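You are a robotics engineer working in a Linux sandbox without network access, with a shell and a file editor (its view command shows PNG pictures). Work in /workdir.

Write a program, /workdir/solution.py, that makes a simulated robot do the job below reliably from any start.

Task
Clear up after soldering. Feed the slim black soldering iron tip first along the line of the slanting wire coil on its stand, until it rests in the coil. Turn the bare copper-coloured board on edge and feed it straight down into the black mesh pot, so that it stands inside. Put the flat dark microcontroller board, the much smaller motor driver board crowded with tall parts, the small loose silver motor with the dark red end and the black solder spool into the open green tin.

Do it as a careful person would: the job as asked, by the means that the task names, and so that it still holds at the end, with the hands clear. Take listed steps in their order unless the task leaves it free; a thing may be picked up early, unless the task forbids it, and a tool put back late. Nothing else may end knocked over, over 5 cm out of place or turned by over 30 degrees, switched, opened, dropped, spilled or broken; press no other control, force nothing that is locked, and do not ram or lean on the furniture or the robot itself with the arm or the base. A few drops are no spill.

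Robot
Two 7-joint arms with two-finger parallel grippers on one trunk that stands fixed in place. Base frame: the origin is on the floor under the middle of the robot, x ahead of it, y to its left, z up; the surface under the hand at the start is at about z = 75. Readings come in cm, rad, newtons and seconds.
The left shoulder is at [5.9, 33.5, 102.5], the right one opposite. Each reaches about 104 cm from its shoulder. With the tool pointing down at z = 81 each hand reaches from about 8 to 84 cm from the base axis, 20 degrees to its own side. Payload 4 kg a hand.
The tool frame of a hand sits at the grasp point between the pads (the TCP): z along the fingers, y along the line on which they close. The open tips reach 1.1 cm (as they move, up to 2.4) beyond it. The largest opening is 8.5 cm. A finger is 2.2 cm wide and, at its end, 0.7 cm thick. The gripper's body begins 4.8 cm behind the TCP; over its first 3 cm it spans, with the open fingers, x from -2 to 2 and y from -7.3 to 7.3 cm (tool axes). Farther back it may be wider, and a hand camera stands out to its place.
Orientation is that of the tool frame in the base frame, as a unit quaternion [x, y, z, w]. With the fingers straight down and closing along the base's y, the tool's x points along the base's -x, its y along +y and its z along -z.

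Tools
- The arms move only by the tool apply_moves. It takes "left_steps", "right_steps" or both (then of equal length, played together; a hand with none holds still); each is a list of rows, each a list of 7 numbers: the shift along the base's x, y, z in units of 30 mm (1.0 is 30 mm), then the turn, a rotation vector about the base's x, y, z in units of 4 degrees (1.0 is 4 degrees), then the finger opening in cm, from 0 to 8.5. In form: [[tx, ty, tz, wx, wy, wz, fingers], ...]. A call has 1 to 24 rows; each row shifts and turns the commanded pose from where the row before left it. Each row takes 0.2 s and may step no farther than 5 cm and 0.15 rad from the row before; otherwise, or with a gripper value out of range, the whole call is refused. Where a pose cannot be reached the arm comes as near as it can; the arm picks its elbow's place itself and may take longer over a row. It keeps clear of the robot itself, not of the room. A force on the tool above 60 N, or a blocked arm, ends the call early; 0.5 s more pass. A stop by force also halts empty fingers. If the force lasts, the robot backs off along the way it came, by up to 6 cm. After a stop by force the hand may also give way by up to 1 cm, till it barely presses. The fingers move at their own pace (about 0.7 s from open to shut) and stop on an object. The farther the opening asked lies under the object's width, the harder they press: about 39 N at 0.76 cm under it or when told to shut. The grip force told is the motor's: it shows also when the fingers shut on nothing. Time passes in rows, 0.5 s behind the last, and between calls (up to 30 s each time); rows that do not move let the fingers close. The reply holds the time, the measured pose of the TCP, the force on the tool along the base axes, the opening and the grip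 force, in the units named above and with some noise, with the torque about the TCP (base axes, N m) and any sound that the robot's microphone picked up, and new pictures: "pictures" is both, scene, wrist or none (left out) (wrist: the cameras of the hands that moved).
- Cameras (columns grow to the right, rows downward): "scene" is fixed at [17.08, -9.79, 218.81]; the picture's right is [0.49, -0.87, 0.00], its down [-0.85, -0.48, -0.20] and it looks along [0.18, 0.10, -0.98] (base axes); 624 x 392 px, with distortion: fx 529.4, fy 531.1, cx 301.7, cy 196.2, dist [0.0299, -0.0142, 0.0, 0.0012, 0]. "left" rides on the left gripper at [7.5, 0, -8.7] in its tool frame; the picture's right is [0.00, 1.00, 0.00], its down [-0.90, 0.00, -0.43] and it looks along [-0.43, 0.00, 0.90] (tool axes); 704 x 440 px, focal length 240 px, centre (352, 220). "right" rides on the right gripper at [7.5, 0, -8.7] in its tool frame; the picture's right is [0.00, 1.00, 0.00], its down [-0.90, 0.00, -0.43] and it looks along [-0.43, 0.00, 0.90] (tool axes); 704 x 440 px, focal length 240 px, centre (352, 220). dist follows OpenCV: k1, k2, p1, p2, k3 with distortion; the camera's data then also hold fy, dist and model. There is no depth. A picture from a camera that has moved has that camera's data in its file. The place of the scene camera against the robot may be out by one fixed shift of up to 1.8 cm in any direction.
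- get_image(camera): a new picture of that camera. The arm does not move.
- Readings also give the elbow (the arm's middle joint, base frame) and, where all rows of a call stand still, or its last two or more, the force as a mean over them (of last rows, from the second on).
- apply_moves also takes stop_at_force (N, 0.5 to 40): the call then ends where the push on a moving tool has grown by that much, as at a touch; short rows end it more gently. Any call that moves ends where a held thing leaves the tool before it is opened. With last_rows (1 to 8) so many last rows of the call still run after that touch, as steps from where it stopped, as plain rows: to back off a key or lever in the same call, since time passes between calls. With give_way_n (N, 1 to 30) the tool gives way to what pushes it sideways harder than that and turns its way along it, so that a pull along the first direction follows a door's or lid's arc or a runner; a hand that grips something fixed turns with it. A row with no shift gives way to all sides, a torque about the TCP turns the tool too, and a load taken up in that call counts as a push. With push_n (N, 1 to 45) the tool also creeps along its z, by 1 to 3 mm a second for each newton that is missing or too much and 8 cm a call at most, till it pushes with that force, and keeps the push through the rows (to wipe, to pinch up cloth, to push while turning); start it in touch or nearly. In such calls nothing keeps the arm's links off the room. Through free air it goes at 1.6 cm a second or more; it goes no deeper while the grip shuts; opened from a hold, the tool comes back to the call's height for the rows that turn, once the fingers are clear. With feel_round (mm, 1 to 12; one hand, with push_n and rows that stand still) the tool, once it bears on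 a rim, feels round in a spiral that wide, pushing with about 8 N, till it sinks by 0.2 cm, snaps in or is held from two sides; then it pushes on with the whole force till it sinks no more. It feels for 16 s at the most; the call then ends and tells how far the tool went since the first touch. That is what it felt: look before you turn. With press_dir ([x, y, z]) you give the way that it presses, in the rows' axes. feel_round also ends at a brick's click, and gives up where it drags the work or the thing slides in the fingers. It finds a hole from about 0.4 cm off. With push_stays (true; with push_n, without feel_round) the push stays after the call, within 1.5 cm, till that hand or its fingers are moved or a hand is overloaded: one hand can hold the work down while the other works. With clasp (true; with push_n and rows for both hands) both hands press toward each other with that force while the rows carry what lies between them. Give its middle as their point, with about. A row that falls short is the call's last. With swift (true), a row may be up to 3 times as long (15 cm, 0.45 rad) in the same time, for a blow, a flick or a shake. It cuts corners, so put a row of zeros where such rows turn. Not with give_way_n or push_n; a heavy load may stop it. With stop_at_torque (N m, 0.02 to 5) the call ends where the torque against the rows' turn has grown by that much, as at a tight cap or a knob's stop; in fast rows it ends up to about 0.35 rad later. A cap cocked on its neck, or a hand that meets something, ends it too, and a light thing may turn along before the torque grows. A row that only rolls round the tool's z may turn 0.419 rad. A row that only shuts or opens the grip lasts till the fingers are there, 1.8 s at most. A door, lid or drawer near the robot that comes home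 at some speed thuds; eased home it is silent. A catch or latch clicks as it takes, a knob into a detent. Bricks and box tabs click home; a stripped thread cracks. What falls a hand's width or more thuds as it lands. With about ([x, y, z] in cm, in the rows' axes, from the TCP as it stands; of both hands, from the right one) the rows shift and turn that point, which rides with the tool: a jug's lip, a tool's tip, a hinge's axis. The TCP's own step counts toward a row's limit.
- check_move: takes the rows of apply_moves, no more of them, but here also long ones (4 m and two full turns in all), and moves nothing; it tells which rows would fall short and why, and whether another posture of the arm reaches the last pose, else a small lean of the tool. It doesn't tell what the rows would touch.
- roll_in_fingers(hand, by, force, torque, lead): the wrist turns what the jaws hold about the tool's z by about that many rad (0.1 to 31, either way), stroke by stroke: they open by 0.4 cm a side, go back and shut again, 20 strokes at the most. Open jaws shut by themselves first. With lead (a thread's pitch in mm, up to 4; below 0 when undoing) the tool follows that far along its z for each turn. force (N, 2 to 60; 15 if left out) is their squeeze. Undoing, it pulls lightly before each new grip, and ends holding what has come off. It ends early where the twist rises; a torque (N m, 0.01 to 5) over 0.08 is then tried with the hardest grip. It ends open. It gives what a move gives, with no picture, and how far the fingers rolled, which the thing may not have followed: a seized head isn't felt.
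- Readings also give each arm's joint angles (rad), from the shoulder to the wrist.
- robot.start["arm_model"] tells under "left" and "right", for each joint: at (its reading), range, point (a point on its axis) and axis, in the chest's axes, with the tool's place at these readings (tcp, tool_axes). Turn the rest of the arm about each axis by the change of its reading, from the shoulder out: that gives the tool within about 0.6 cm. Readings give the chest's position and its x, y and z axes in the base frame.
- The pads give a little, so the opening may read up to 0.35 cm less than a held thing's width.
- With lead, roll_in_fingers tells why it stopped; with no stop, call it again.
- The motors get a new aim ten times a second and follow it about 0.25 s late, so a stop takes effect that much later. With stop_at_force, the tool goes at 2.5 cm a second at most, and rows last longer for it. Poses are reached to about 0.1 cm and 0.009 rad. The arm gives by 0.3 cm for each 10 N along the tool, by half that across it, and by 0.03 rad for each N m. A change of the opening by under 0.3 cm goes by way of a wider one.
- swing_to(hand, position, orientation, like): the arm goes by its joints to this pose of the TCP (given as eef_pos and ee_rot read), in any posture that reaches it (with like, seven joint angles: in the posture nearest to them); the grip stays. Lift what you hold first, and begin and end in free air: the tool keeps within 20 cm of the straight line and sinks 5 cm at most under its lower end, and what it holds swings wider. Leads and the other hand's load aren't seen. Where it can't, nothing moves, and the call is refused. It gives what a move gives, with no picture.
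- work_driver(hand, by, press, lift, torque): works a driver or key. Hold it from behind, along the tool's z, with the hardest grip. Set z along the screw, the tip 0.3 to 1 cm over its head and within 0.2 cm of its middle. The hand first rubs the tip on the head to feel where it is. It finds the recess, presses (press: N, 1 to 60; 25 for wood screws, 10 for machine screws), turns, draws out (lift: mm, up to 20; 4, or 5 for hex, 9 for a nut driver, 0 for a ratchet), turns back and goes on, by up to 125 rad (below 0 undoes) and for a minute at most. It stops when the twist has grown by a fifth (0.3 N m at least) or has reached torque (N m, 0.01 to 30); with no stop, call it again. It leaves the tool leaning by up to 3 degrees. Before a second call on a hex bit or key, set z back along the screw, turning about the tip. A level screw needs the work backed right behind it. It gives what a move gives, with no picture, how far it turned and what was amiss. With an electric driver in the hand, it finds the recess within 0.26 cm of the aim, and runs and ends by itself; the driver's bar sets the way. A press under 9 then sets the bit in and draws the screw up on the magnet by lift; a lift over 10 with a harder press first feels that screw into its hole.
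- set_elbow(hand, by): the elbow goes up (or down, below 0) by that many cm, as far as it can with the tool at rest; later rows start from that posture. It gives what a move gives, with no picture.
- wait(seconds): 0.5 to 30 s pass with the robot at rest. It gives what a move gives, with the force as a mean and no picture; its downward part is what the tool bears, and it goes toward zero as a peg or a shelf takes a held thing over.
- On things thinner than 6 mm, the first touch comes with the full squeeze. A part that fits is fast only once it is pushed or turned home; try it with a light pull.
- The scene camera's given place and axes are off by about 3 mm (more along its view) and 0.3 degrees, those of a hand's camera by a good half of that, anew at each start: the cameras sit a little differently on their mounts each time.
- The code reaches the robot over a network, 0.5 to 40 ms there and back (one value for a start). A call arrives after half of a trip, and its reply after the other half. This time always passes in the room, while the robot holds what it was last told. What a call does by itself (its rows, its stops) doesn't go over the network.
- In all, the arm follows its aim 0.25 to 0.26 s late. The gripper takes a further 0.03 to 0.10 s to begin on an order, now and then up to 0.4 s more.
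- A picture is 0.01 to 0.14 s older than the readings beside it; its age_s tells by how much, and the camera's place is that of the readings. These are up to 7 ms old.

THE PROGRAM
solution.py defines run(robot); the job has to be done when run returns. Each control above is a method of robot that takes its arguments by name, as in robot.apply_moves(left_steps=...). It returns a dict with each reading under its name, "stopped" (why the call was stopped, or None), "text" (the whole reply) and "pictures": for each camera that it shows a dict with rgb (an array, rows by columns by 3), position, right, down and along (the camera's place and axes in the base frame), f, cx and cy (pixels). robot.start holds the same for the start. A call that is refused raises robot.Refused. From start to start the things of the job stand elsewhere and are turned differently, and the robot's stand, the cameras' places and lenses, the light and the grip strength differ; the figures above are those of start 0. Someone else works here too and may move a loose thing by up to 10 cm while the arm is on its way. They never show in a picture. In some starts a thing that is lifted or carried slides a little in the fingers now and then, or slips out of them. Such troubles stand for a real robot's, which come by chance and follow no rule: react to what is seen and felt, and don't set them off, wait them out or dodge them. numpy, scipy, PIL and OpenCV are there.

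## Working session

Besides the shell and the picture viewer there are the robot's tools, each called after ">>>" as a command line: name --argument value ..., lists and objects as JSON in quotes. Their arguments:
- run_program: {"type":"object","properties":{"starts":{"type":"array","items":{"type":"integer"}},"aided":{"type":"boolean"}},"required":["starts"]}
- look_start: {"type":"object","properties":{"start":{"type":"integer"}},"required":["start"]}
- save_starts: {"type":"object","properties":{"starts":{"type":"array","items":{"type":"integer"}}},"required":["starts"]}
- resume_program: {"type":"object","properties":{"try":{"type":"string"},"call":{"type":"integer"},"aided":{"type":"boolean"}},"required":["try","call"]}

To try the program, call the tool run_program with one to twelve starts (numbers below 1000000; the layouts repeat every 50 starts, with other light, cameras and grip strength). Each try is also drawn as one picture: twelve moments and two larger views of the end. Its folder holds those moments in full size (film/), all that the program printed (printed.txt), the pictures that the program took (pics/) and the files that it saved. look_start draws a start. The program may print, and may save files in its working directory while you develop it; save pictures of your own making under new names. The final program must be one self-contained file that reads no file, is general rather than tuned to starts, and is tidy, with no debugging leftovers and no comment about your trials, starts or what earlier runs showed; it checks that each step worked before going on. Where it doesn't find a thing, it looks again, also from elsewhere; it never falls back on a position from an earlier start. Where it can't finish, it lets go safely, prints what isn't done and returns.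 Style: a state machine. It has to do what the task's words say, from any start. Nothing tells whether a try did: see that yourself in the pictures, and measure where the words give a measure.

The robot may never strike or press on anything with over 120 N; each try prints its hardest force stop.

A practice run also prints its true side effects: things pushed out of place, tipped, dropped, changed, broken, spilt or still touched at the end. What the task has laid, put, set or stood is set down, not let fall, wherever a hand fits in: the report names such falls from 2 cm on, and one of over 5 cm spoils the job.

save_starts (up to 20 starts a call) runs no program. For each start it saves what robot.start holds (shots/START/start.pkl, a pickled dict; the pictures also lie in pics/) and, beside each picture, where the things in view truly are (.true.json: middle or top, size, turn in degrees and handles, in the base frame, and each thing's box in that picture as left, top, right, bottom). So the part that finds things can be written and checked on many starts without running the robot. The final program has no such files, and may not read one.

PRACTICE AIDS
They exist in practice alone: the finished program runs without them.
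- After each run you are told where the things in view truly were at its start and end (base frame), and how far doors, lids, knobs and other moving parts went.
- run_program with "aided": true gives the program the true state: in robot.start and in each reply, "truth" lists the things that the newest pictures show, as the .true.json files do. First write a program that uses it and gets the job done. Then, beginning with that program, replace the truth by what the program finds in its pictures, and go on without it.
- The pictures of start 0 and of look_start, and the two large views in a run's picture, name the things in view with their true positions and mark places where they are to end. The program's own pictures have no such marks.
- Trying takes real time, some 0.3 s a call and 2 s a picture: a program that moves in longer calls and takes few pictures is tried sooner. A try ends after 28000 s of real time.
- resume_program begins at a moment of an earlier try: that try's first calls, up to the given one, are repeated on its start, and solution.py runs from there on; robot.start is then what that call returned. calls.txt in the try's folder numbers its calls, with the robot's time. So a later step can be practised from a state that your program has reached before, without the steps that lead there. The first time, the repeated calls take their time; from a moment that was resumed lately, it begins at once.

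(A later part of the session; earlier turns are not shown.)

```bash
cd /workdir; cat src/b2_shapes.py src/c_vision.py
```

```text
# ---------------------------------------------------------------- shapes and grasps

CAMERA = Pose(np.array([7.5, 0.0, -8.7]), turn([0, 1, 0], -25.5) @ turn(UP, 90))     # in its tool frame
TIN_FLOOR = POT_FLOOR = BENCH + 0.4
POT_RIM, POT_RADIUS = BENCH + 9.8, 3.72
SHOULDER = np.array([3.5, 0.0, 0.6])            # where the iron's handle ends, in its frame


def tip_reach(opening):
    """How far the finger tips stand out beyond the TCP."""
    return np.sqrt(5.75 ** 2 - (opening / 2 - 0.55) ** 2) - 3.3


@functools.lru_cache(maxsize=256)
def gripper_boxes(opening):
    """Boxes (x0, y0, z0, x1, y1, z1) round the hand, in the tool frame and mirrored in y."""
    pad, tip = opening / 2, tip_reach(opening)
    levels = np.linspace(tip - 4.8, -6.5, 4)
    widths = np.linspace(pad + 3.1, 6.3 + 0.12 * opening, 4)
    return np.array([
        (-1.1, pad, tip - 0.7, 1.1, pad + 0.7, tip),
        (-1.1, pad, tip - 3.0, 1.1, pad + 1.3, tip - 0.7),
        (-1.1, pad, tip - 3.7, 1.1, pad + 1.9, tip - 3.0),
        (-1.8, pad, tip - 4.2, 1.8, pad + 2.3, tip - 3.7),
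        (-1.9, pad, tip - 4.8, 1.9, pad + 2.7, tip - 4.2),
        *((-2.0, pad * (1 - k / 3), levels[k], 2.0, widths[k], levels[k - 1]) for k in range(1, 4)),
        (-2.0, 0.0, -9.0, 2.0, widths[-1], -6.5),
        (-3.8, 0.0, -14.0, 3.8, 3.8, -7.8),
        (3.8, 0.0, -11.4, 9.8, 1.9, -8.2),
        (-5.6, 0.0, -11.6, -3.8, 1.8, -8.2),
        (3.5, 0.0, -16.5, 8.0, 4.5, -14.0),
        (-4.7, 0.0, -37.0, 4.7, 4.7, -14.0)])


def corners(box):
    return np.array(list(itertools.product(*np.reshape(box, (2, 3)).T)))


def bounds(model):
    x, y, z = model.size
    return np.array([-x / 2, -y / 2, 0, x / 2, y / 2, z])


def box_distance(points, boxes):
    """Distance of each point from the nearest of the boxes."""
    squares = 0
    for axis, values in enumerate(np.ascontiguousarray(points.T)):
        squares = squares + np.maximum(np.maximum(boxes[:, [axis]] - values, values - boxes[:, [axis + 3]]), 0) ** 2
    return np.sqrt(squares.min(axis=0))


def finger_points(opening):
    """Points on the edges of the fingers and the front of the gripper, in the tool frame."""
    points = [segment(a, b, 0.4) for box in gripper_boxes(opening)[:9]
              for a, b in itertools.combinations(corners(box), 2) if np.sum(a != b) == 1]
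    return np.vstack([np.vstack(points) * (1, side, 1) for side in (1, -1)])


def surface(model):
    """Points on a thing's walls and top, in its own frame."""
    x, y, z = np.array(model.size) * (0.5, 0.5, 1)
    if model.name == 'stand':
        across = np.array([np.cross([0, 1, 0], COIL_AXIS), [0, 1, 0]])
        coil = [COIL_SEAT + s * COIL_AXIS + circle(0.85, 0.6) @ across for s in np.linspace(-0.5, COIL_LENGTH, 10)]
        plate = np.vstack([segment((*a, 0.3), (*b, 0.3), 0.5) for a, b in outline(x, y)])
        return np.vstack([plate, *coil])
    loops = []
    scales = {'tin': (1, 0.965), 'pot': (1,)}.get(model.name, (1, 0.6, 0.2))
    for scale in scales:
        loop = circle(x, 0.5) if model.round else np.vstack([segment(a, b, 0.45) for a, b in outline(x, y)])
        heights = np.arange(z, 0, -0.9) if scale > 0.9 else [z]
        loops += [np.column_stack([loop * scale, np.full(len(loop), h)]) for h in heights]
    return np.vstack(loops)


@dataclass(frozen=True)
class Grasp:
    tool: Pose                                  # in the thing's frame
    width: float
    opening: float
    cost: float


def grasps(azimuths, width, point, lowest, pitches, rolls=(0,), spare=(1.8, 0.9), cost=0.0):
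    """Grasps round a point of a thing that leave the fingers `lowest` above the surface."""
    for azimuth, pitch, roll, extra in itertools.product(azimuths, pitches, rolls, spare):
        R = pointing_down(azimuth, pitch, roll)
        depth = (point[2] - lowest - 1.1 * abs(R[2, 0]) - (width / 2 + extra / 2 + 0.3) * abs(R[2, 1])) / -R[2, 2]
        tool = Pose(np.array(point) + R[:, 2] * (depth - tip_reach(width)), R)
        lean = abs(pitch - pitches[0]) + 1.5 * abs(roll)
        yield Grasp(tool, width, min(width + extra, 8.5), cost + lean / 25 + 0.6 * (spare[0] - extra))


def edge_grasps(azimuths, width, cost=0.0):
    """Grasps of the thin board: the hand leans, so that a corner of each pad bites its edge."""
    for azimuth, pitch in itertools.product(azimuths, (-20, 20)):
        R = pointing_down(azimuth, pitch)
        corner = np.array([-1.1 * np.sign(pitch), 0, tip_reach(width + 0.7)])
        yield Grasp(Pose(-R @ corner, R), width, width + 0.7, cost)


LEANS = (0, 12, -12, 24, -24, 34, -34)
GRASPS = {
    'iron': [*grasps((0,), 1.2, (-0.9, 0, 0.6), 0.08, (10, 0, 18), spare=(1.6, 0.8))],
    'board': [*edge_grasps((90, 270), 5.0), *edge_grasps((0, 180), 6.6, cost=1.5)],
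    'controller': [*grasps((90, 270), 5.6, (0, 0.3, 0.7), 0.12, LEANS),
                   *grasps((0, 180), 6.9, (0, 0, 0.7), 0.12, LEANS, spare=(1.4, 0.9), cost=2.0)],
    'driver': [*grasps((0, 180), 2.4, (0, 0, 1.3), 0.25, LEANS, (0, 10, -10)),
               *grasps((90, 270), 4.4, (0, 0, 1.3), 0.25, LEANS, cost=2.0)],
    'motor': [*grasps((90, 270), 2.4, (0, 0, 1.2), 0.2, LEANS, (0, 10, -10, 20, -20))],
    'spool': [*grasps(range(0, 360, 15), 4.4, (0, 0, 1.2), 0.5, LEANS)]}


@dataclass(frozen=True)
class Load:
    """A thing in a hand."""
    model: Model
    pose: Pose                                  # in the tool frame
    width: float


class Obstacles:
    """Points that the hand has to keep away from, each with a margin of its own."""

    def __init__(self, things, clutter):
        points = [match.pose.apply(SURFACES[match.model]) for match in things]
        self.points = np.vstack([*points, clutter])
        self.margins = np.zeros(len(self.points))
        self.margins[len(self.points) - len(clutter):] = np.where(clutter[:, 2] > BENCH + 12, 2.5, 0.0)

    def room(self, tool, opening, load=None):
        """Free room round the hand and what it holds, up to 3 cm."""
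        q = tool.local(self.points)
        near = (abs(q[:, 0] - 1) < 14) & (abs(q[:, 1]) < 11) & (abs(q[:, 2] + 15) < 27)
        q, margins = q[near], self.margins[near]
        distance = box_distance(np.column_stack([q[:, 0], abs(q[:, 1]), q[:, 2]]), gripper_boxes(round(opening, 1)))
        if load:
            distance = np.minimum(distance, solid_distance(load.model, load.pose.local(q)))
        return float(np.min(distance - margins, initial=3.0))

    def gaps(self, frame, grid, levels):
        """For each level and each cell of a grid in this frame, the distance to all that comes up so far."""
        q = frame.local(self.points)
        cells = np.round((q[:, 1::-1] - grid.origin[::-1]) * grid.per_cm).astype(int)
        inside = np.all((cells >= 0) & (cells < grid.shape), axis=1) & (q[:, 2] < levels[-1] + 4)
        tops = np.full(grid.shape, -9.0, np.float32)
        np.maximum.at(tops, tuple(cells[inside].T), q[inside, 2])
        tops = cv2.morphologyEx(tops, cv2.MORPH_CLOSE, np.ones((int(1.5 * grid.per_cm) | 1,) * 2, np.uint8))
        return np.array([cv2.distanceTransform(np.uint8(tops < z), cv2.DIST_L2, 5) for z in levels]) / grid.per_cm


def solid_distance(model, points):
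    """Distance from a thing of points given in its frame."""
    if model.round:
        points = np.column_stack([np.hypot(*points[:, :2].T), np.zeros(len(points)), points[:, 2]])
    return box_distance(points, bounds(model)[None])


def lowest_point(tool, opening, load=None):
    boxes = gripper_boxes(round(opening, 1))
    up = tool.R[2] * (1, -np.sign(tool.R[2, 1]), 1)
    low = tool.p[2] + np.minimum(boxes[:, :3] * up, boxes[:, 3:] * up).sum(axis=1).min()
    return min(low, (tool @ load.pose).apply(corners(bounds(load.model)))[:, 2].min()) if load else low


SURFACES = {model: surface(model) for model in MODELS}


# ---------------------------------------------------------------- pictures

LAST_ROW = 336                                  # below this row a picture shows little but the gripper


class View:
    """A hand camera's picture, in log colours relative to the bench, with the camera's pose."""

    def __init__(self, picture, mount, bench_colour, opening, load=None):
        u, _, v = np.linalg.svd(np.column_stack([picture[k] for k in ('right', 'down', 'along')]))
        self.nominal = Pose(np.array(picture['position'], float), u @ v)
        self.tool = self.nominal @ CAMERA.inverse()
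        self.K = np.array([[picture['f'], 0, picture['cx'] - 0.5], [0, picture['f'], picture['cy'] - 0.5], [0, 0, 1]])
        self.rgb = picture['rgb']
        self.correct(mount, bench_colour)
        self.past_fingers = np.zeros(self.rgb.shape[:2], np.float32)
        self.past_fingers[2:LAST_ROW, 2:-2] = 1
        for box, side in itertools.product(gripper_boxes(opening)[:6], (1, -1)):
            self.hide(self.past_fingers, self.tool.apply(corners(box) * (1, side, 1)), 5)
        self.free = self.past_fingers.copy()    # pixels that neither the hand nor its load hides
        if load:
            self.hide(self.free, (self.tool @ load.pose).apply(corners(bounds(load.model))), 10)

    def correct(self, mount, bench_colour):
        self.pose = self.nominal @ mount
        self.image = np.log((self.rgb / bench_colour + 0.15) / 1.15).astype(np.float32)

    def hide(self, mask, points, margin):
        hull = cv2.convexHull(np.clip(self.project(points), -3000, 3000).astype(np.int32))
        cv2.fillConvexPoly(mask, hull, 0)
        cv2.polylines(mask, [hull], True, 0, 2 * margin)

    def project(self, points):
        q = self.pose.local(points) @ self.K.T
        return q[..., :2] / np.maximum(q[..., 2:], 1e-3)

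    def rays(self, pixels, pose=None):
        return np.column_stack([pixels, np.ones(len(pixels))]) @ np.linalg.inv(self.K).T @ (pose or self.pose).R.T

    def hit(self, pixels, z, pose=None):
        """Where the rays through these pixels meet a level plane."""
        pose = pose or self.pose
        rays = self.rays(pixels, pose)
        return pose.p + rays * ((z - pose.p[2]) / rays[:, 2:])

    def homography(self, z):
        """Maps (x, y, 1) on a level plane to pixels."""
        return self.K @ self.pose.R.T @ np.column_stack([[1, 0, 0], [0, 1, 0], z * UP - self.pose.p])

    def footprint(self, z):
        """Bounds of what the camera sees steeply enough of a level plane."""
        rays = self.rays(np.mgrid[0:705:16, 0:LAST_ROW + 1:12].reshape(2, -1).T)
        rays = rays[rays[:, 2] < -0.55 * np.linalg.norm(rays, axis=1)]
        spots = self.pose.p[:2] + rays[:, :2] * (z - self.pose.p[2]) / rays[:, 2:]
        return (*(spots.min(axis=0) - 2), *(spots.max(axis=0) + 2)) if len(spots) else (0, 0, 0, 0)

    def flatten(self, z, grid):
        """The picture laid on a level plane, and how far each cell of it is to be trusted."""
        to_pixels = self.homography(z) @ grid.matrix
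        flags = cv2.WARP_INVERSE_MAP | cv2.INTER_LINEAR
        image = cv2.warpPerspective(self.image, to_pixels, grid.shape[::-1], flags=flags, borderMode=cv2.BORDER_REPLICATE)
        free = cv2.warpPerspective(self.free, to_pixels, grid.shape[::-1], flags=flags)
        dx, dy, dz = grid.xs[None, :] - self.pose.p[0], grid.ys[:, None] - self.pose.p[1], z - self.pose.p[2]
        ahead = dx * self.pose.R[0, 2] + dy * self.pose.R[1, 2] + dz * self.pose.R[2, 2] > 0
        steep = -dz / np.sqrt(dx ** 2 + dy ** 2 + dz ** 2)
        return image, (free * ahead * ramp(steep, 0.62, 0.95)).astype(np.float32)


class Grid:
    """Cells on a level plane; columns run along x, rows along y."""

    def __init__(self, x0, y0, x1, y1, per_cm):
        self.origin, self.per_cm = np.array([x0, y0], float), per_cm
        self.xs = x0 + np.arange(round((x1 - x0) * per_cm)) / per_cm
        self.ys = y0 + np.arange(round((y1 - y0) * per_cm)) / per_cm
        self.shape = len(self.ys), len(self.xs)
        self.matrix = np.array([[1 / per_cm, 0, x0], [0, 1 / per_cm, y0], [0, 0, 1]])

    def crop(self, bounds):
        """The part of the grid within these bounds, and its cells."""
        (i0, i1), (j0, j1) = np.searchsorted(self.xs, bounds[::2]), np.searchsorted(self.ys, bounds[1::2])
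        corners = self.origin + np.array([[i0, j0], [i1, j1]]) / self.per_cm
        return Grid(*corners.ravel(), self.per_cm), np.s_[j0:j1, i0:i1]

    def sample(self, image, points):
        cells = ((np.asarray(points)[:, :2] - self.origin) * self.per_cm).T[::-1]
        return ndimage.map_coordinates(image, cells, order=1, mode='nearest')


def bench_colour(views):
    """The usual colour of the bench in pictures that look down on it."""
    pixels = np.mgrid[8:700:8, 8:230:8].reshape(2, -1).T
    samples = []
    for view in views:
        x, y = view.hit(pixels, BENCH).T[:2]
        u, v = pixels[(x > 48) & (x < 72) & (abs(y) < 45)].T
        samples.append(view.rgb[v, u])
    return np.maximum(np.median(np.vstack(samples), axis=0), 5)


CUES = ('edge', 'edge45', 'busy', 'green', 'copper', 'blue', 'red', 'brass', 'white', 'dark', 'coloured')


def cue_maps(image, trust, per_cm):
    """How much each cell of a flattened picture looks like each of the things' materials."""
    def top_hat(x, width):
        side = int(width * per_cm) | 1
        return cv2.morphologyEx(x, cv2.MORPH_TOPHAT, np.ones((side, side), np.uint8))

    light = cv2.transform(image, np.full((1, 3), 1 / 3))
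    soft = cv2.GaussianBlur(image, (0, 0), 0.06 * per_cm)
    a, b = soft[..., 0] - soft[..., 1], soft[..., 2] - soft[..., 1]
    smooth = cv2.GaussianBlur(light, (0, 0), 0.05 * per_cm + 0.2)
    gx, gy = (cv2.Scharr(smooth, cv2.CV_32F, *d) for d in ((1, 0), (0, 1)))
    energy = gx * gx + gy * gy
    quiet = max(np.median(energy[trust > 0][::3]), 1e-6)
    edge = energy + 8 * quiet
    chroma = cv2.magnitude(a, b)
    return {
        'edge': (gx * gx - gy * gy) / edge,
        'edge45': 2 * gx * gy / edge,
        'busy': ramp(np.sqrt(energy) * per_cm / 32, 0.4, 1.6),
        'green': ramp(-a, 0.06, 0.14) * ramp(-b, 0.12, 0.25),
        'copper': ramp(a, 0.08, 0.18) * ramp(-b, 0.2, 0.32) * ramp(light, 0.45, 0.8),
        'blue': ramp(b - a, 0.06, 0.18) * ramp(b, -0.1, -0.02),
        'red': ramp(a, 0.08, 0.3) * ramp(a + b, 0.0, 0.15),
        'brass': ramp(top_hat(a - b, 2.4), 0.12, 0.45) * ramp(a - b, 0.1, 0.35),
        'white': ramp(top_hat(light, 3.4), 0.3, 0.8) * ramp(light, 0.2, 0.6) * ramp(chroma, 0.3, 0.18),
        'dark': ramp(light, 0.75, 0.3),
        'coloured': ramp(chroma, 0.15, 0.3)}


@dataclass(frozen=True)
class Match:
    model: Model
    pose: Pose
    score: float
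    seen: float = 1.0                           # the share of the thing that was in view

    @property
    def sure(self):
        return self.score >= self.model.sure


def combine(marks, values):
    """Weighted geometric mean over the expected marks, lowered by those that should be absent."""
    norm = sum(m.weight for m in marks if not m.absent)
    logs = [m.weight * np.log(np.clip(1 - v if m.absent else v + 0.02, 0.02, 1)) for m, v in zip(marks, values)]
    return np.exp(sum(logs) / norm)


def climb(score, start, step):
    """The nearest peak of a function of a few variables."""
    simplex = np.vstack([start, start + step * np.eye(len(start))])
    best = minimize(lambda v: -score(v), start, method='Nelder-Mead',
                    options=dict(initial_simplex=simplex, xatol=0.004, fatol=1e-4))
    return best.x, -best.fun


class Evidence:
    """Cues from several views, fused on level planes, and the search for things in them."""

    def __init__(self, views, area, per_cm):
        self.views, self.grid, self.planes = views, Grid(*area, per_cm), {}

    def plane(self, z):
        z = round(z, 2)
        if z not in self.planes:
            total = np.full(self.grid.shape, 0.03, np.float32)
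            sums = {cue: np.zeros_like(total) for cue in CUES}
            for view in self.views:
                part, cells = self.grid.crop(view.footprint(z))
                if min(part.shape) < 8:
                    continue
                image, trust = view.flatten(z, part)
                if not trust.any():
                    continue
                total[cells] += trust
                for cue, value in cue_maps(image, trust, self.grid.per_cm).items():
                    sums[cue][cells] += value * trust
            self.planes[z] = {cue: value / total for cue, value in sums.items()} | {'seen': 1 - 0.03 / total}
        return self.planes[z]

    @staticmethod
    def terms(mark, yaw):
        """A mark turned by yaw: its points and, for each cue map, the points' weights."""
        c, s = heading(yaw)[:2]
        points = mark.points @ [[c, s], [-s, c]]
        share = np.full(len(points), 1 / len(points))
        if mark.normals is None:
            return points, {mark.cue: share}
        double = 2 * (mark.normals + np.radians(yaw))
        return points, {'edge': share * np.cos(double), 'edge45': share * np.sin(double)}

    def values(self, model, x, y, yaw, floor):
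        """For each mark: its cue's mean where it is in view, and how much of it is."""
        values, shares = [], []
        for mark in model.marks:
            points, weights = self.terms(mark, yaw)
            plane, points = self.plane(floor + mark.z), points + (x, y)
            shares.append(self.grid.sample(plane['seen'], points).mean())
            values.append(sum(self.grid.sample(plane[c], points) @ w for c, w in weights.items()) / max(shares[-1], 0.2))
        return values, shares

    def polish(self, model, x, y, yaw, floor, thorough=False):
        """The best match near this pose; a thorough search also tries the poses round it and the thing turned about."""
        lever = np.radians(model.radius)
        start = np.array([x, y, yaw * lever])

        def score(v):
            values = self.values(model, v[0], v[1], v[2] / lever, floor)[0]
            return combine(model.marks, values) * (1 - 0.01 * np.sum((v - start)[:2] ** 2))

        starts = [start]
        for about in np.arange(0, model.period, 180) if thorough else ():
            nearby = start + (0, 0, about * lever) + 0.35 * (np.array(list(np.ndindex(3, 3, 3))) - 1)
            starts += sorted(nearby, key=score)[-2:]
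        (x, y, turned), top = max((climb(score, v, 0.15) for v in starts), key=lambda peak: peak[1])
        seen = np.mean(self.values(model, x, y, turned / lever, floor)[1])
        return Match(model, standing(x, y, turned / lever, floor), float(top), float(seen))

    def search(self, model, floor=BENCH, count=1, allowed=None):
        """The best matches of a model, the best first."""
        skip = max(1, round(self.grid.per_cm / 4))
        per_cm = self.grid.per_cm / skip
        xs, ys = np.meshgrid(self.grid.xs[::skip], self.grid.ys[::skip])
        pad = int(model.radius * per_cm) + 2
        coarse = {(cue, mark.z): np.pad(cv2.GaussianBlur(image, (0, 0), 0.4 * skip)[::skip, ::skip], pad)
                  for mark in model.marks for cue, image in self.plane(floor + mark.z).items() if cue.startswith(mark.cue)}
        steps = max(1, int(np.radians(model.period) * model.radius / 0.6))
        best = best_yaw = 0
        for yaw in np.arange(steps) * model.period / steps:
            values = []
            for mark in model.marks:
                points, weights = self.terms(mark, yaw)
                chosen = np.unique(np.linspace(0, len(points) - 1, 31 if steps > 1 else 97).astype(int))
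                cells = np.round(points[chosen] * per_cm).astype(int) + pad
                value = np.zeros(xs.shape, np.float32)
                for cue, weight in weights.items():
                    for (i, j), w in zip(cells, weight[chosen] * len(points) / len(chosen)):
                        cv2.scaleAdd(coarse[cue, mark.z][j:j + xs.shape[0], i:i + xs.shape[1]], w, value, value)
                values.append(value)
            score = combine(model.marks, values)
            best_yaw, best = np.where(score > best, yaw, best_yaw), np.maximum(score, best)
        if allowed is not None:
            best = best * allowed(xs, ys)
        matches = []
        for _ in range(count + 1):
            peak = np.unravel_index(best.argmax(), best.shape)
            if best[peak] > 0:
                matches.append(self.polish(model, xs[peak], ys[peak], best_yaw[peak], floor))
            best = best * (np.hypot(xs - xs[peak], ys - ys[peak]) > max(2.5, 0.7 * model.radius))
        return sorted(matches, key=lambda m: -m.score * min(1, m.seen / 0.8))[:count]


class Sight:
    """Cues in one picture, for a thing that doesn't lie level."""

    def __init__(self, view, point):
        self.view = view
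        per_cm = view.K[0, 0] / view.pose.local(point)[2]
        self.cues = cue_maps(view.image, view.past_fingers, per_cm) | {'seen': view.past_fingers}

    def values(self, marks, pose):
        values = []
        for mark in marks:
            points = np.column_stack([mark.points, np.full(len(mark.points), mark.z)])
            pixels = self.view.project(pose.apply(points))

            def at(cue):
                return ndimage.map_coordinates(self.cues[cue], pixels.T[::-1], order=1)

            value = at(mark.cue)
            if mark.normals is not None:
                along = np.column_stack([-np.sin(mark.normals), np.cos(mark.normals), 0 * mark.normals])
                du, dv = (self.view.project(pose.apply(points + 0.05 * along)) - pixels).T
                double = 2 * np.arctan2(du, -dv)
                value = value * np.cos(double) + at('edge45') * np.sin(double)
            seen = at('seen')
            values.append(value @ seen / max(seen.sum(), 0.2 * len(seen)))
        return values

    def score(self, marks, pose):
        return float(combine(marks, self.values(marks, pose)))

    def facing(self, pose):
        """The pose of the iron or its coil, rolled about its line until the marks face the camera."""
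        middle = pose.apply(SHOULDER * UP)
        y = unit(np.cross(self.view.pose.p - middle, pose.R[:, 0]))
        R = np.column_stack([pose.R[:, 0], y, np.cross(pose.R[:, 0], y)])
        return Pose(middle - R @ (SHOULDER * UP), R)

    def shift(self, marks, pose):
        """The level shift from this pose at which the marks show best, and how well they do."""
        def score(v):
            return self.score(marks, pose.shifted([*v, 0]))

        best, top = climb(score, np.array(max(itertools.product(np.linspace(-0.8, 0.8, 9), repeat=2), key=score)), 0.1)
        return np.array([*best, 0]), top

    def in_grip(self, tool, load, marks):
        """Where a held thing sits now; it can only slide on the pads and turn between them."""
        pivot = np.array([0, 0, tip_reach(load.width) - 0.5])

        def slid(v):
            R = turn([0, 1, 0], np.degrees(v[2] / 4))
            return Pose(pivot - R @ pivot + (v[0], 0, v[1]), R) @ load.pose

        def score(v):
            return self.score(marks, tool @ slid(v))

        tries = sorted(itertools.product(np.linspace(-1.2, 1.2, 9), repeat=3), key=lambda v: -score(v))
        best, top = max((climb(score, np.array(v), 0.12) for v in [(0, 0, 0), *tries[:4]]), key=lambda r: r[1])
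        return replace(load, pose=slid(best)), top


def stereo_points(views, top=104.0):
    """Points on whatever rises from the bench, where neighbouring views agree on its height."""
    shrink = np.array([[0.5, 0, -0.25], [0, 0.5, -0.25], [0, 0, 1]])
    small = [cv2.resize(v.image.mean(axis=2)[:236], None, fx=0.5, fy=0.5, interpolation=cv2.INTER_AREA) for v in views]
    size = small[0].shape[::-1]

    def local(x):
        return cv2.blur(x, (5, 5))

    points = []
    for view, image in zip(views, small):
        near = np.argsort([np.linalg.norm(v.pose.p - view.pose.p) for v in views])[1:6]
        eye = view.pose.p[2]
        heights = eye - 1 / np.linspace(1 / (eye - BENCH + 3), 1 / (eye - top), 150)
        mean = local(image)
        spread = np.sqrt(np.maximum(local(image * image) - mean * mean, 0))
        volume = []
        for z in heights:
            likeness = []
            for k in near:
                to_other = shrink @ views[k].homography(z) @ np.linalg.inv(shrink @ view.homography(z))
                other = cv2.warpPerspective(small[k], to_other, size, flags=cv2.WARP_INVERSE_MAP | cv2.INTER_LINEAR, borderValue=9)
                other_mean = local(other)
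                power = spread * spread + local(other * other) - other_mean * other_mean
                match = 2 * (local(image * other) - mean * other_mean) / (power + 0.002)
                likeness.append(match - np.minimum(abs(mean - other_mean) * 1.5, 2))
            first = second = np.full(image.shape, -1, np.float32)
            for x in likeness:
                first, second = np.maximum(first, x), np.maximum(second, np.minimum(first, x))
            volume.append((first + second) / 2)
        volume = np.array(volume)
        level = volume.argmax(axis=0)
        rival = np.where(abs(np.arange(len(heights))[:, None, None] - level) > 4, volume, -1).max(axis=0)
        best = volume.max(axis=0)
        rows, cols = np.nonzero((spread > 0.05) & (best > 0.7) & (best - rival > 0.12) & (heights[level] > BENCH + 1.7))
        points.append(view.hit(np.column_stack([cols, rows]) * 2 + 0.5, heights[level[rows, cols]][:, None]))
    trees = [cKDTree(p) for p in points]
    cloud = np.vstack(points)
    witnesses = sum(np.isfinite(tree.query(cloud, distance_upper_bound=0.7)[0]) for tree in trees)
    return np.unique(np.round(cloud[witnesses >= 2] / 0.7), axis=0) * 0.7


def calibrate(views, centre):
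    """How a camera sits on its mount, from the bench's grain seen by it from several sides."""
    per_cm, half, slack = 14, 20, 11
    grid = Grid(centre[0] - 22, centre[1] - 22, centre[0] + 22, centre[1] + 22, per_cm)
    flats = []
    for view in views:
        image, trust = view.flatten(BENCH, grid)
        light = image.mean(axis=2)
        inside = cv2.erode((trust > 0.3).astype(np.uint8), np.ones((2 * (half + slack) + 1,) * 2, np.uint8), borderValue=0)
        flats.append((cv2.GaussianBlur(light, (0, 0), 1.4) - cv2.GaussianBlur(light, (0, 0), 7), inside))
    pairs = []
    for i, j in itertools.combinations(range(len(views)), 2):
        found = []
        for row, col in np.argwhere((flats[i][1] & flats[j][1])[::half, ::half]) * half:
            wide = half + slack
            piece = flats[i][0][row - half:row + half + 1, col - half:col + half + 1]
            fit = cv2.matchTemplate(flats[j][0][row - wide:row + wide + 1, col - wide:col + wide + 1], piece, cv2.TM_CCOEFF_NORMED)
            _, top, _, (u, v) = cv2.minMaxLoc(fit)
            if piece.std() < 0.06 and top > 0.7 and 0 < min(u, v) and max(u, v) < 2 * slack:
                du, dv = ((a - b) / (2 * (a + b - 2 * top)) for a, b in (fit[v, [u - 1, u + 1]], fit[[v - 1, v + 1], u]))
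                here = np.array([grid.xs[col], grid.ys[row], BENCH])
                there = here + np.array([u + du - slack, v + dv - slack, 0]) / per_cm
                found.append((views[i].project(here), views[j].project(there)))
        if found:
            pairs.append((views[i], views[j], np.array(found)))

    def mount(d):
        return Pose(d[:3], Rotation.from_rotvec(d[3:]).as_matrix())

    def misfit(d):
        gaps = [a.hit(px[:, 0], BENCH, a.nominal @ mount(d)) - b.hit(px[:, 1], BENCH, b.nominal @ mount(d)) for a, b, px in pairs]
        return np.concatenate([g[:, :2].ravel() for g in gaps] + [d[:3] * 0.2, d[3:] * 10])

    fit = least_squares(misfit, np.zeros(6), loss='soft_l1', f_scale=0.03)
    return mount(fit.x), sum(len(px) for _, _, px in pairs)
```

```bash
cd /workdir; cat src/d_arm.py src/e_world.py
```

```text
# ---------------------------------------------------------------- the hands

class Trouble(Exception):
    """A step went wrong and has to be taken up again."""


class Dropped(Trouble):
    def __init__(self, match):
        super().__init__(f'the {match.model.name} left the fingers')
        self.match = match


def swing_and_azimuth(R):
    """Splits tool axes into the lean from straight down (a rotation vector) and the turn about the vertical."""
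    size = np.hypot(R[0, 2], R[1, 2])
    swing = np.array([R[1, 2], -R[0, 2], 0.0]) * np.arctan2(size, -R[2, 2]) / max(size, 1e-9)
    return swing, bearing(cv2.Rodrigues(-swing)[0] @ R[:, 0])


class Hand:
    """One arm with its gripper and camera."""

    def __init__(self, robot, side, readings):
        self.robot, self.side, self.readings = robot, side, readings
        self.sign = 1 if side == 'left' else -1
        self.shoulder = np.array([5.9, 33.5 * self.sign, 102.5])
        self.home = Pose(np.array([40.0, 42.0 * self.sign, 106.0]), pointing_down(0))
        self.aim = 8.5                          # the opening last asked for
        self.load = None
        self.mount = Pose(np.zeros(3))
        self.bench_colour = np.full(3, 40.0)

    @property
    def pose(self):
        return Pose(np.array(self.readings[f'{self.side}_eef_pos'], float),
                    Rotation.from_quat(self.readings[f'{self.side}_ee_rot']).as_matrix())

    @property
    def width(self):
        return float(np.clip(self.readings[f'{self.side}_grip_width'], 0, 8.5))

    def outward(self, pose):
        """From the shoulder to the wrist."""
        return pose.back(31).p - self.shoulder

    def azimuth(self, pose):
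        """The camera side's azimuth, counted so that it never passes the wrist's stop."""
        arm = bearing(self.outward(pose))
        return arm + wrap(swing_and_azimuth(pose.R)[1] - arm)

    def strain(self, pose):
        """How near a pose lies to the arm's limits; infinite beyond them."""
        arm = self.outward(pose)
        span = np.linalg.norm(arm)
        twist = abs(self.azimuth(pose) - bearing(arm))
        if not 25 < span < 71.5 or twist > 150:
            return np.inf
        dip = np.degrees(np.arccos((span ** 2 + 31.4 ** 2 - 42.1 ** 2) / (2 * span * 31.4)))
        forearm = turn([-arm[1], arm[0], 0], dip) @ arm / span
        bend = np.degrees(np.arccos(np.clip(forearm @ pose.R[:, 2], -1, 1)))
        if bend > 110:
            return np.inf
        return float(ramp(span, 65, 71.5) + ramp(twist, 90, 150) + ramp(bend, 95, 110) + ramp(bend, 20, 0))

    def between(self, a, b, step, angle, eased=False):
        """Poses from a to b, no farther apart than this step and angle."""
        swings = [swing_and_azimuth(pose.R)[0] for pose in (a, b)]
        first, last = self.azimuth(a), self.azimuth(b)
        total = np.degrees(np.linalg.norm(swings[1] - swings[0])) + abs(last - first)
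        count = max(np.linalg.norm(b.p - a.p) / step, total / angle, 1e-3)
        shares = np.linspace(0, 1, int(np.ceil(count * (1.5 if eased else 1))) + 1)[1:]
        if eased:
            shares = shares ** 2 * (3 - 2 * shares)
        return [Pose(a.p + (b.p - a.p) * t, cv2.Rodrigues(swings[0] * (1 - t) + swings[1] * t)[0]
                     @ pointing_down(first + (last - first) * t)) for t in shares]

    def rows(self, poses):
        chain = [self.pose, *poses]
        return [[*map(float, (b.p - a.p) / 3), *map(float, np.degrees(Rotation.from_matrix(b.R @ a.R.T).as_rotvec()) / 4),
                 float(self.aim)] for a, b in zip(chain, chain[1:])]

    def can_follow(self, waypoints):
        """Asks the robot whether the arm gets through these poses."""
        try:
            reply = self.robot.check_move(**{f'{self.side}_steps': self.rows(self.path(waypoints, 40, 50)[:24])})
        except self.robot.Refused:
            return False
        return not reply.get(f'{self.side} hand would fall short')

    def play(self, rows, guard=None):
        """Plays rows; tells whether the guard force ended them."""
        for first in range(0, len(rows), 24):
            options = {'stop_at_force': guard} if guard else {}
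            reply = self.robot.apply_moves(**{f'{self.side}_steps': rows[first:first + 24]}, **options)
            self.readings.update(reply)
            stopped = reply['stopped'] or ''
            emptied = 'held thing left' in stopped
            if self.load and (emptied or self.width < max(self.load.width - 0.55, 0.06)):
                load, self.load = self.load, None
                raise Dropped(Match(load.model, self.pose @ load.pose, 0.0))
            if emptied:
                break
            if stopped and guard:
                return True
            if stopped:
                raise Trouble(f'the {self.side} arm was stopped')
        return False

    def path(self, waypoints, step, angle, eased=False):
        chain = [self.pose, *waypoints]
        return [pose for a, b in zip(chain, chain[1:]) for pose in self.between(a, b, step, angle, eased)]

    def move(self, *waypoints):
        """Goes through free air."""
        step, angle = (3.0, 7.0) if self.load else (4.5, 8.0)
        self.play(self.rows(self.path(waypoints, step, angle, eased=True)))
        distance, angle = self.pose.gap(waypoints[-1])
        if distance > 1.2 or angle > 5:
            raise Trouble(f'the {self.side} arm fell short')

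    def settle(self, goal, tolerance=0.08):
        """Takes out the small error that a move leaves."""
        for _ in range(3):
            distance, angle = self.pose.gap(goal)
            if distance > tolerance or angle > 5 * tolerance:
                self.play(self.rows([*self.between(self.pose, goal, 1.0, 3.0), goal]))

    def glide(self, *waypoints, step=1.2):
        """Goes gently, close by other things."""
        self.play(self.rows(self.path(waypoints, step, 4.0, eased=True)))

    def creep(self, *waypoints, step, guard):
        """Goes slowly and stops at a touch; tells whether it did."""
        return self.play(self.rows([*self.path(waypoints, step, 2.0), waypoints[-1]]), guard)

    def fingers(self, opening):
        self.aim = float(np.clip(opening, 0, 8.5))
        self.play(self.rows([self.pose] * 3))

    def let_go(self, spare):
        self.load = None
        self.fingers(self.width + spare)

    def look(self):
        picture = self.robot.get_image(camera=self.side)['pictures'][self.side]
        return View(picture, self.mount, self.bench_colour, self.width, self.load)


# ---------------------------------------------------------------- what is known, and planning

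PARTS = ('controller', 'driver', 'motor', 'spool')
HOVER = 10.0                                    # a grasp begins this far back along the fingers
CARRY = BENCH + 6.3                             # height of a carried thing's underside
RELEASE = 0.6                                   # how far the fingers open to let a thing go
BEFORE_COIL = (-2.15, 3.05, 0.0)                # ahead, rise and tilt of the iron, see coil_pose
SEATED = (1.8, -2.4, 3.0)
SLOTS = {'controller': (-4.2, 0.0), 'driver': (2.2, 3.3), 'motor': (5.8, 1.8), 'spool': (3.2, -3.3)}


def models_of(name):
    return [model for model in MODELS if model.name == name]


def crowding(room):
    """What it costs to pass something this closely."""
    return np.where(room < 0.1, np.inf, 2.5 * np.maximum(0.0, 1.3 - room) ** 2)


def coil_pose(stand, ahead, rise, tilt, side=0.0, roll=0.0):
    """The iron with its shoulder this far ahead of, above and beside the coil's mouth, and flatter than the coil by `tilt`."""
    top = turn(COIL_AXIS, roll) @ np.cross(COIL_AXIS, [0, 1, 0])
    R = turn([0, 1, 0], tilt) @ np.column_stack([-COIL_AXIS, np.cross(top, -COIL_AXIS), top])
    return stand @ Pose(COIL_MOUTH + (-ahead, side, rise) - R @ SHOULDER, R)


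def leaning_board(pot, azimuth, foot):
    """The board in the pot with its foot this far off the middle, leaning on the wall on that side."""
    reach = np.sqrt(POT_RADIUS ** 2 - 2.5 ** 2)
    lean = np.arcsin((reach - np.clip(foot, -reach, reach)) / 6.6)
    up, across = heading(azimuth) * np.sin(lean) + UP * np.cos(lean), heading(azimuth + 90)
    middle = np.array([*pot.p[:2], POT_FLOOR]) + foot * heading(azimuth) + 3.3 * up
    return Pose(middle, np.column_stack([across, up, np.cross(across, up)]))


def pot_poses(pot, load, azimuth, side):
    """The hand's way with the board: over the pot, down in it, the foot set off the middle, and the top tipped to the wall."""
    upright = pointing_down(azimuth)
    toward = side * upright[:, 1]
    foot = np.array([np.clip(load.pose.p[0], -0.4, 0.4), 0, load.pose.apply(corners(bounds(load.model)))[:, 2].max()])

    def hand(point, offset, z, lean):
        R = turn(np.cross(toward, UP), lean) @ upright
        return Pose(np.array([*pot.p[:2], z]) + offset * toward - R @ point, R)

    return (hand(foot, 0.2, POT_RIM + 1.5, 0), hand(foot, 0.2, POT_FLOOR + 2.5, 0), hand(foot, 1.0, POT_FLOOR + 0.8, 4.5),
            hand([0, 0, tip_reach(0.8)], 1.75, POT_FLOOR + 6.15, 13.5))


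def load_of(match, grasp):
    return Load(match.model, grasp.tool.inverse(), grasp.width)


class World:
    """Where the things are thought to be, and what the hands can do among them."""

    def __init__(self):
        self.things = {}                        # name -> Match
        self.clutter = np.zeros((0, 3))         # points on everything else that rises from the bench
        self.free_spots = np.zeros((0, 2))      # bare places on the bench
        self.failed = []                        # (hand, tool pose) of grasps that came to nothing

    def obstacles(self, without=(), extra=()):
        return Obstacles([m for name, m in self.things.items() if name not in without] + list(extra), self.clutter)

    def in_tin(self, point):
        tin = self.things.get('tin')
        return bool(tin) and bool(np.all(abs(tin.pose.local(point)[:2]) < np.array(tin.model.size[:2]) / 2 - 0.5))

    def floor_at(self, name, point):
        return TIN_FLOOR if name != 'tin' and self.in_tin(point) else BENCH

    def seated_iron(self):
        return Match(models_of('iron')[0], coil_pose(self.things['stand'].pose, *SEATED), 1.0)

    def unclaimed(self, name):
        """Tells the places that no other small thing takes up."""
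        def allowed(xs, ys):
            free = np.ones(xs.shape, bool)
            for other, match in self.things.items():
                if other != name and other in (*PARTS, 'stand') and name in PARTS:
                    free &= np.hypot(xs - match.pose.p[0], ys - match.pose.p[1]) > 0.45 * min(match.model.size[:2]) + 0.8
            return free
        return allowed

    def candidates(self, name, evidence, count):
        """The likely places of a thing, the likeliest first; the far side of the bench is less likely."""
        matches = [m for model in models_of(name) for m in evidence.search(model, count=count, allowed=self.unclaimed(name))]
        ranked = by_cost((-m.score / m.model.sure * min(1, m.seen / 0.8) * (1 - 0.4 * ramp(m.pose.p[0], 74, 88)), m) for m in matches)
        return [match for _, match in ranked if match.score > 0.55 * match.model.sure][:count]

    def spot(self, name, views, around, radius):
        """The best match for a thing within this radius, in any of its resting positions."""
        matches = []
        unclaimed = self.unclaimed(name)
        half = radius + max(model.radius for model in models_of(name)) + 1.5
        evidence = Evidence(views, (*(around[:2] - half), *(around[:2] + half)), 14 if radius < 5 else 8)
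        for model in models_of(name):
            for match in evidence.search(model, self.floor_at(name, around), 1, lambda xs, ys: unclaimed(xs, ys)
                                         & (np.hypot(xs - around[0], ys - around[1]) < radius)):
                floor = self.floor_at(name, match.pose.p)
                matches.append(evidence.polish(model, *match.pose.p[:2], match.pose.yaw, floor, thorough=True))
        return max((m for m in matches if m.seen > 0.45), key=lambda m: m.score / m.model.sure, default=None)

    def covered(self, place, views):
        """Whether something lies on this place of the tin's floor."""
        evidence = Evidence(views, (*(place[:2] - 3), *(place[:2] + 3)), 8)
        plane, points = evidence.plane(TIN_FLOOR + 1), place[:2] + circle(0.8)
        return evidence.grid.sample(plane['green'], points).mean() < 0.6 * evidence.grid.sample(plane['seen'], points).mean()

    def update(self, match):
        """Takes a new sighting; tells how far the thing is from where it was thought to be."""
        old = self.things.get(match.model.name)
        if old is None or old.model is not match.model:
            self.things[match.model.name] = match
            return np.inf
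        turned = wrap(match.pose.yaw - old.pose.yaw, match.model.period) if match.model.period else 0.0
        pose = standing(*match.pose.p[:2], old.pose.yaw + turned, match.pose.p[2])
        self.things[match.model.name] = replace(match, pose=pose)
        return float(np.linalg.norm(pose.p - old.pose.p) + abs(np.radians(turned)) * max(match.model.size) / 2)

    def map_clutter(self, views, evidence):
        """Notes what else is on the bench, and where it is bare."""
        cloud = stereo_points(views)
        plane = evidence.plane(BENCH + 0.3)
        rows, cols = np.nonzero(np.hypot(plane['edge'], plane['edge45']) > 0.45)
        litter = np.column_stack([evidence.grid.xs[cols], evidence.grid.ys[rows], np.full(len(rows), BENCH)])
        for match in self.things.values():
            cloud = cloud[solid_distance(match.model, match.pose.local(cloud)) > 2.0]
            litter = litter[solid_distance(match.model, match.pose.local(litter)) > 2.0]
        self.clutter = cloud
        among = cv2.convexHull(np.array([m.pose.p[:2] for m in self.things.values()], np.float32))
        spots = np.array([s for s in itertools.product(np.arange(36.0, 72, 2), np.arange(-30.0, 45, 2))
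                          if cv2.pointPolygonTest(among, s, True) > 1.0]).reshape(-1, 2)
        self.free_spots = spots[cKDTree(litter[:, :2]).query_ball_point(spots, 4.5, return_length=True) < 12]

    def route(self, hand, goal):
        """Waypoints that bring the hand to the goal clear of everything, or None."""
        start, obstacles = hand.pose, self.obstacles()
        opening = hand.load.width if hand.load else max(hand.width, hand.aim)
        ends = [(pose, obstacles.room(pose, opening, hand.load) - 0.1) for pose in (start, goal)]
        floor = min(BENCH + 4, *(lowest_point(pose, opening, hand.load) for pose in (start, goal))) - 0.4

        def passable(pose, margin):
            needed = min(margin, *(room + 0.2 * (pose.gap(end) @ np.array([1, 0.15])) for end, room in ends))
            return lowest_point(pose, opening, hand.load) > floor and obstacles.room(pose, opening, hand.load) >= needed

        def at(pose, z):
            return pose.shifted((z - pose.p[2]) * UP)

        top = max(start.p[2], goal.p[2])
        detours = [[], [Pose(start.p, goal.R)], [Pose(goal.p, start.R)]]
        for z in top + np.array([0.0, 3, 6, 10, 15]):
            detours += [[at(start, z)], [at(goal, z)], [at(start, z), at(goal, z)]]
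        for x, y, z in itertools.product((42, 52), hand.sign * np.array([8, 20, 34]), (top, top + 5, top + 11)):
            hub = np.array([x, y, z], float)
            detours += [[Pose(hub, start.R)], [Pose(hub, goal.R)], [Pose(hub, start.R), Pose(hub, goal.R)],
                        [start.back(6), Pose(hub, start.R), Pose(hub, goal.R), goal.back(6)]]

        def effort(vias):
            chain = [start, *vias, goal]
            rise = max(pose.p[2] for pose in chain) - top
            return sum(a.gap(b)[0] + 1 for a, b in zip(chain, chain[1:])) + (3 * rise if hand.load else 0)

        detours = sorted((v for v in detours if all(np.isfinite(hand.strain(pose)) for pose in v)), key=effort)
        checks = 0
        for margin, vias in itertools.product((2.0, 0.9), detours):
            chain = [start, *vias, goal]
            if all(passable(pose, margin) for a, b in zip(chain, chain[1:]) for pose in hand.between(a, b, 1.2, 5)):
                if hand.can_follow(chain[1:]):
                    return chain[1:]
                checks += 1
                if checks > 10:
                    break
        return None

    def look_poses(self, hand, point, distance, azimuth):
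        """Poses that put a point in the clear part of the picture, the best first."""
        obstacles, options = self.obstacles(), []
        asides = (0.45, -0.45) if hand.load else (0,)
        for offset, pitch, extra, aside in itertools.product((0, 25, -25, 50, -50, 90, -90), (0, 15, -15, 30, 45), (0, 5, 12), asides):
            R = pointing_down(azimuth + offset, pitch)
            pose = Pose(point - R @ (CAMERA.p + (distance + extra) * unit([-0.16, aside, 1])), R)
            options.append((abs(offset) / 50 + abs(pitch) / 25 + extra / 6 + hand.strain(pose), pose))
        return (pose for _, pose in by_cost(options)
                if obstacles.room(pose, 8.5, hand.load) > 2.0 and lowest_point(pose, 0.0, hand.load) > CARRY - 0.1)

    @staticmethod
    def lift(obstacles, tool, load, height):
        """The roomier way to raise a thing by this much: straight up or along the fingers."""
        ways = [UP, tool.R[:, 2] / tool.R[2, 2]]
        rooms = [min(obstacles.room(tool.shifted(way * h), load.width, load) for h in np.linspace(1, height, 4)) for way in ways]
        return tool.shifted(ways[int(rooms[1] > rooms[0] + 0.2)] * height)

    def picks(self, hands, match, obstacles):
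        """The ways in which these hands can take a thing, as (cost, (hand, grasp)), the best first."""
        def strain(way):
            hand, grasp = way
            tool = match.pose @ grasp.tool
            failures = sum(other is hand and tool.gap(pose) @ np.array([1, 0.1]) < 2.2 for other, pose in self.failed)
            return hand.strain(tool) + hand.strain(tool.back(HOVER)) + (0.5 if hand.side == 'right' else 0) + failures

        def tightness(way):
            tool, opening = match.pose @ way[1].tool, way[1].opening
            cost = crowding(obstacles.room(tool.back(HOVER), opening) - 0.7)
            return cost + crowding(min(obstacles.room(tool.back(d), opening) for d in (0, 1.5, 3, 6)))

        ways = by_cost((grasp.cost, (hand, grasp)) for hand in hands for grasp in GRASPS[match.model.name])
        return cheapest_first(cheapest_first(ways, strain), tightness)

    @staticmethod
    def place_cost(hand, load, place, obstacles):
        """What it takes to lower a load straight down to this place and open the fingers."""
        tool = place @ load.pose.inverse()
        cost = hand.strain(tool) + hand.strain(tool.back(HOVER))
        if np.isinf(cost):
            return cost
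        rooms = [obstacles.room(tool.shifted(h * UP), min(load.width + RELEASE, 8.5), load) for h in (0, 2, 4, 6)]
        return cost + 0.1 * crowding(min(rooms))

    def tin_places(self, hand, load):
        """The free places in the tin for a load, as (cost, pose), the best first."""
        tin, obstacles = self.things['tin'].pose, self.obstacles(without=[load.model.name])
        grid, levels = Grid(-24, -22, 24, 22, 5), np.arange(0, 9, 0.25)
        gaps = obstacles.gaps(tin, grid, levels)
        spots = np.mgrid[-6.4:6.5:0.2, -4.4:4.5:0.2].reshape(2, -1).T
        spots = spots[np.argsort(np.linalg.norm(spots - SLOTS[load.model.name], axis=1))]
        strides = np.array([1, grid.shape[1], grid.shape[0] * grid.shape[1]])
        starts = np.round((spots - grid.origin) * grid.per_cm).astype(int) @ strides[:2]
        body = np.vstack([SURFACES[load.model], load.pose.local(finger_points(round(min(load.width + RELEASE, 8.5), 1)))])
        options = []
        for rise, yaw in itertools.product((0, 1.5), range(0, 360, 15 if load.model.round else 45)):
            if rise and not yaw and options:
                break
            lying = standing(0, 0, yaw, TIN_FLOOR - BENCH + rise)
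            cells = np.floor(lying.apply(body) * (grid.per_cm, grid.per_cm, 4) + (0.5, 0.5, 0)).astype(int)
            offsets = np.unique(cells[(cells[:, 2] >= 0) & (cells[:, 2] < len(levels))] @ strides)
            open_spots = np.flatnonzero(gaps.ravel()[starts[:, None] + offsets[::12]].min(axis=1) > 0.1)[:600]
            rooms = gaps.ravel()[starts[open_spots, None] + offsets].min(axis=1)
            costs = np.linalg.norm(spots[open_spots] - SLOTS[load.model.name], axis=1) + 0.8 * crowding(rooms) + 3 * rise
            options += by_cost((costs[k], tin @ lying.shifted([*spots[open_spots[k]], 0])) for k in np.argsort(costs)[:3])
        return cheapest_first(by_cost(options), lambda place: self.place_cost(hand, load, place, obstacles))

    def bench_places(self, hand, load, near):
        """Bare places on the bench for a load, well away from the other things, the best first."""
        name = load.model.name
        obstacles = self.obstacles(without=[name], extra=[self.seated_iron()] if name != 'iron' and 'stand' in self.things else [])
        gaps = cKDTree(obstacles.points[obstacles.points[:, 2] < BENCH + 14, :2]).query(self.free_spots)[0]
        gaps = gaps - np.hypot(*load.model.size[:2]) / 2
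        ranks = np.linalg.norm(self.free_spots - near[:2], axis=1) / 10 + np.maximum(4 - gaps, 0)
        for k in np.argsort(ranks):
            if gaps[k] > -1.5:
                places = [standing(*self.free_spots[k], yaw) for yaw in range(0, 360, 30)]
                turns = by_cost((hand.pose.gap(place @ load.pose.inverse())[1] / 180, place) for place in places)
                options = cheapest_first(turns, lambda place: 3 * self.place_cost(hand, load, place, obstacles))
                yield from (place for cost, place in itertools.islice(options, 6) if cost < 3.5)

    def feed_cost(self, hand, load, roll):
        """What it takes to feed the iron into the coil, with the hand rolled about the coil's line."""
        obstacles, stand = self.obstacles(without=['iron', 'stand']), self.things['stand'].pose
        tools = [coil_pose(stand, *key, roll=roll) @ load.pose.inverse()
                 for key in ((2.6, -2.4, 2), (1.1, -0.4, 9), (-0.9, 1.2, 9), (-2.9, 4.1, 0))]
        room = min(obstacles.room(tool, 2.4, load) for tool in [*tools, tools[0].back(4)])
        return abs(roll) / 25 + crowding(room) + sum(hand.strain(tool) for tool in tools) / 2

    def meetings(self, giver, taker, overlap):
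        """Both hands' poses for passing the board, the best first."""
        obstacles, options = self.obstacles(), []
        for spot, z, swing in itertools.product(self.free_spots[::2], BENCH + np.array([6.5, 9, 12, 16]), (0, 20, -20)):
            give, take = hand_over_poses(np.array([*spot, z]), swing, giver.load, overlap)
            strain = giver.strain(give) + giver.strain(give.back(6)) + taker.strain(take) + taker.strain(take.back(7))
            options.append(((z - BENCH) / 3 + abs(swing) / 40 + give.gap(giver.pose)[0] / 30 + strain, (give, take)))
        return ((give, take) for _, (give, take) in by_cost(options)
                if lowest_point(give, 6.5, giver.load) > BENCH + 1.5
                and min(obstacles.room(give.back(d), 6.5, giver.load) for d in (0, 6)) > 2.5
                and min(obstacles.room(take.back(d), 2.0) for d in (0, 7)) > 2.5)

    def pot_ways(self, hand):
        """The ways to stand the board in the pot, as (azimuth, side), the best first."""
        obstacles, options = self.obstacles(without=['pot']), []
        for way in itertools.product(range(-120, 151, 15), (1, -1)):
            poses = pot_poses(self.things['pot'].pose, hand.load, *way)
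            room = min(obstacles.room(pose, 0.8) for pose in poses)
            options.append((abs(way[0]) / 90 + sum(map(hand.strain, poses)) / 2 + float(crowding(room - 0.5)), way))
        return (way for _, way in by_cost(options))


def hand_over_poses(centre, swing, load, overlap):
    """Both hands' poses with the board between them, its free end raised toward the right."""
    board = load.pose
    end = -np.sign(board.R[:, 1] @ -UP)         # the end that points away from the giving hand's wrist
    toward = turn(UP, swing) @ np.array([0, -np.cos(np.radians(40)), np.sin(np.radians(40))])
    across = unit(np.cross(end * toward, UP))
    R = np.column_stack([across, end * toward, np.cross(across, end * toward)])
    giver = Pose(centre, R) @ board.inverse()
    return giver, taking_pose(giver @ board, end, overlap)


def taking_pose(board, end, overlap):
    """The pose that takes one end of the board by its faces."""
    z = -end * board.R[:, 1]
    x = board.R[:, 0] * np.sign(board.R[0, 0])
    return Pose(board.apply([0, 0, 0.08]) - z * (3.3 - overlap + tip_reach(0.16)), np.column_stack([x, np.cross(z, x), z]))
```

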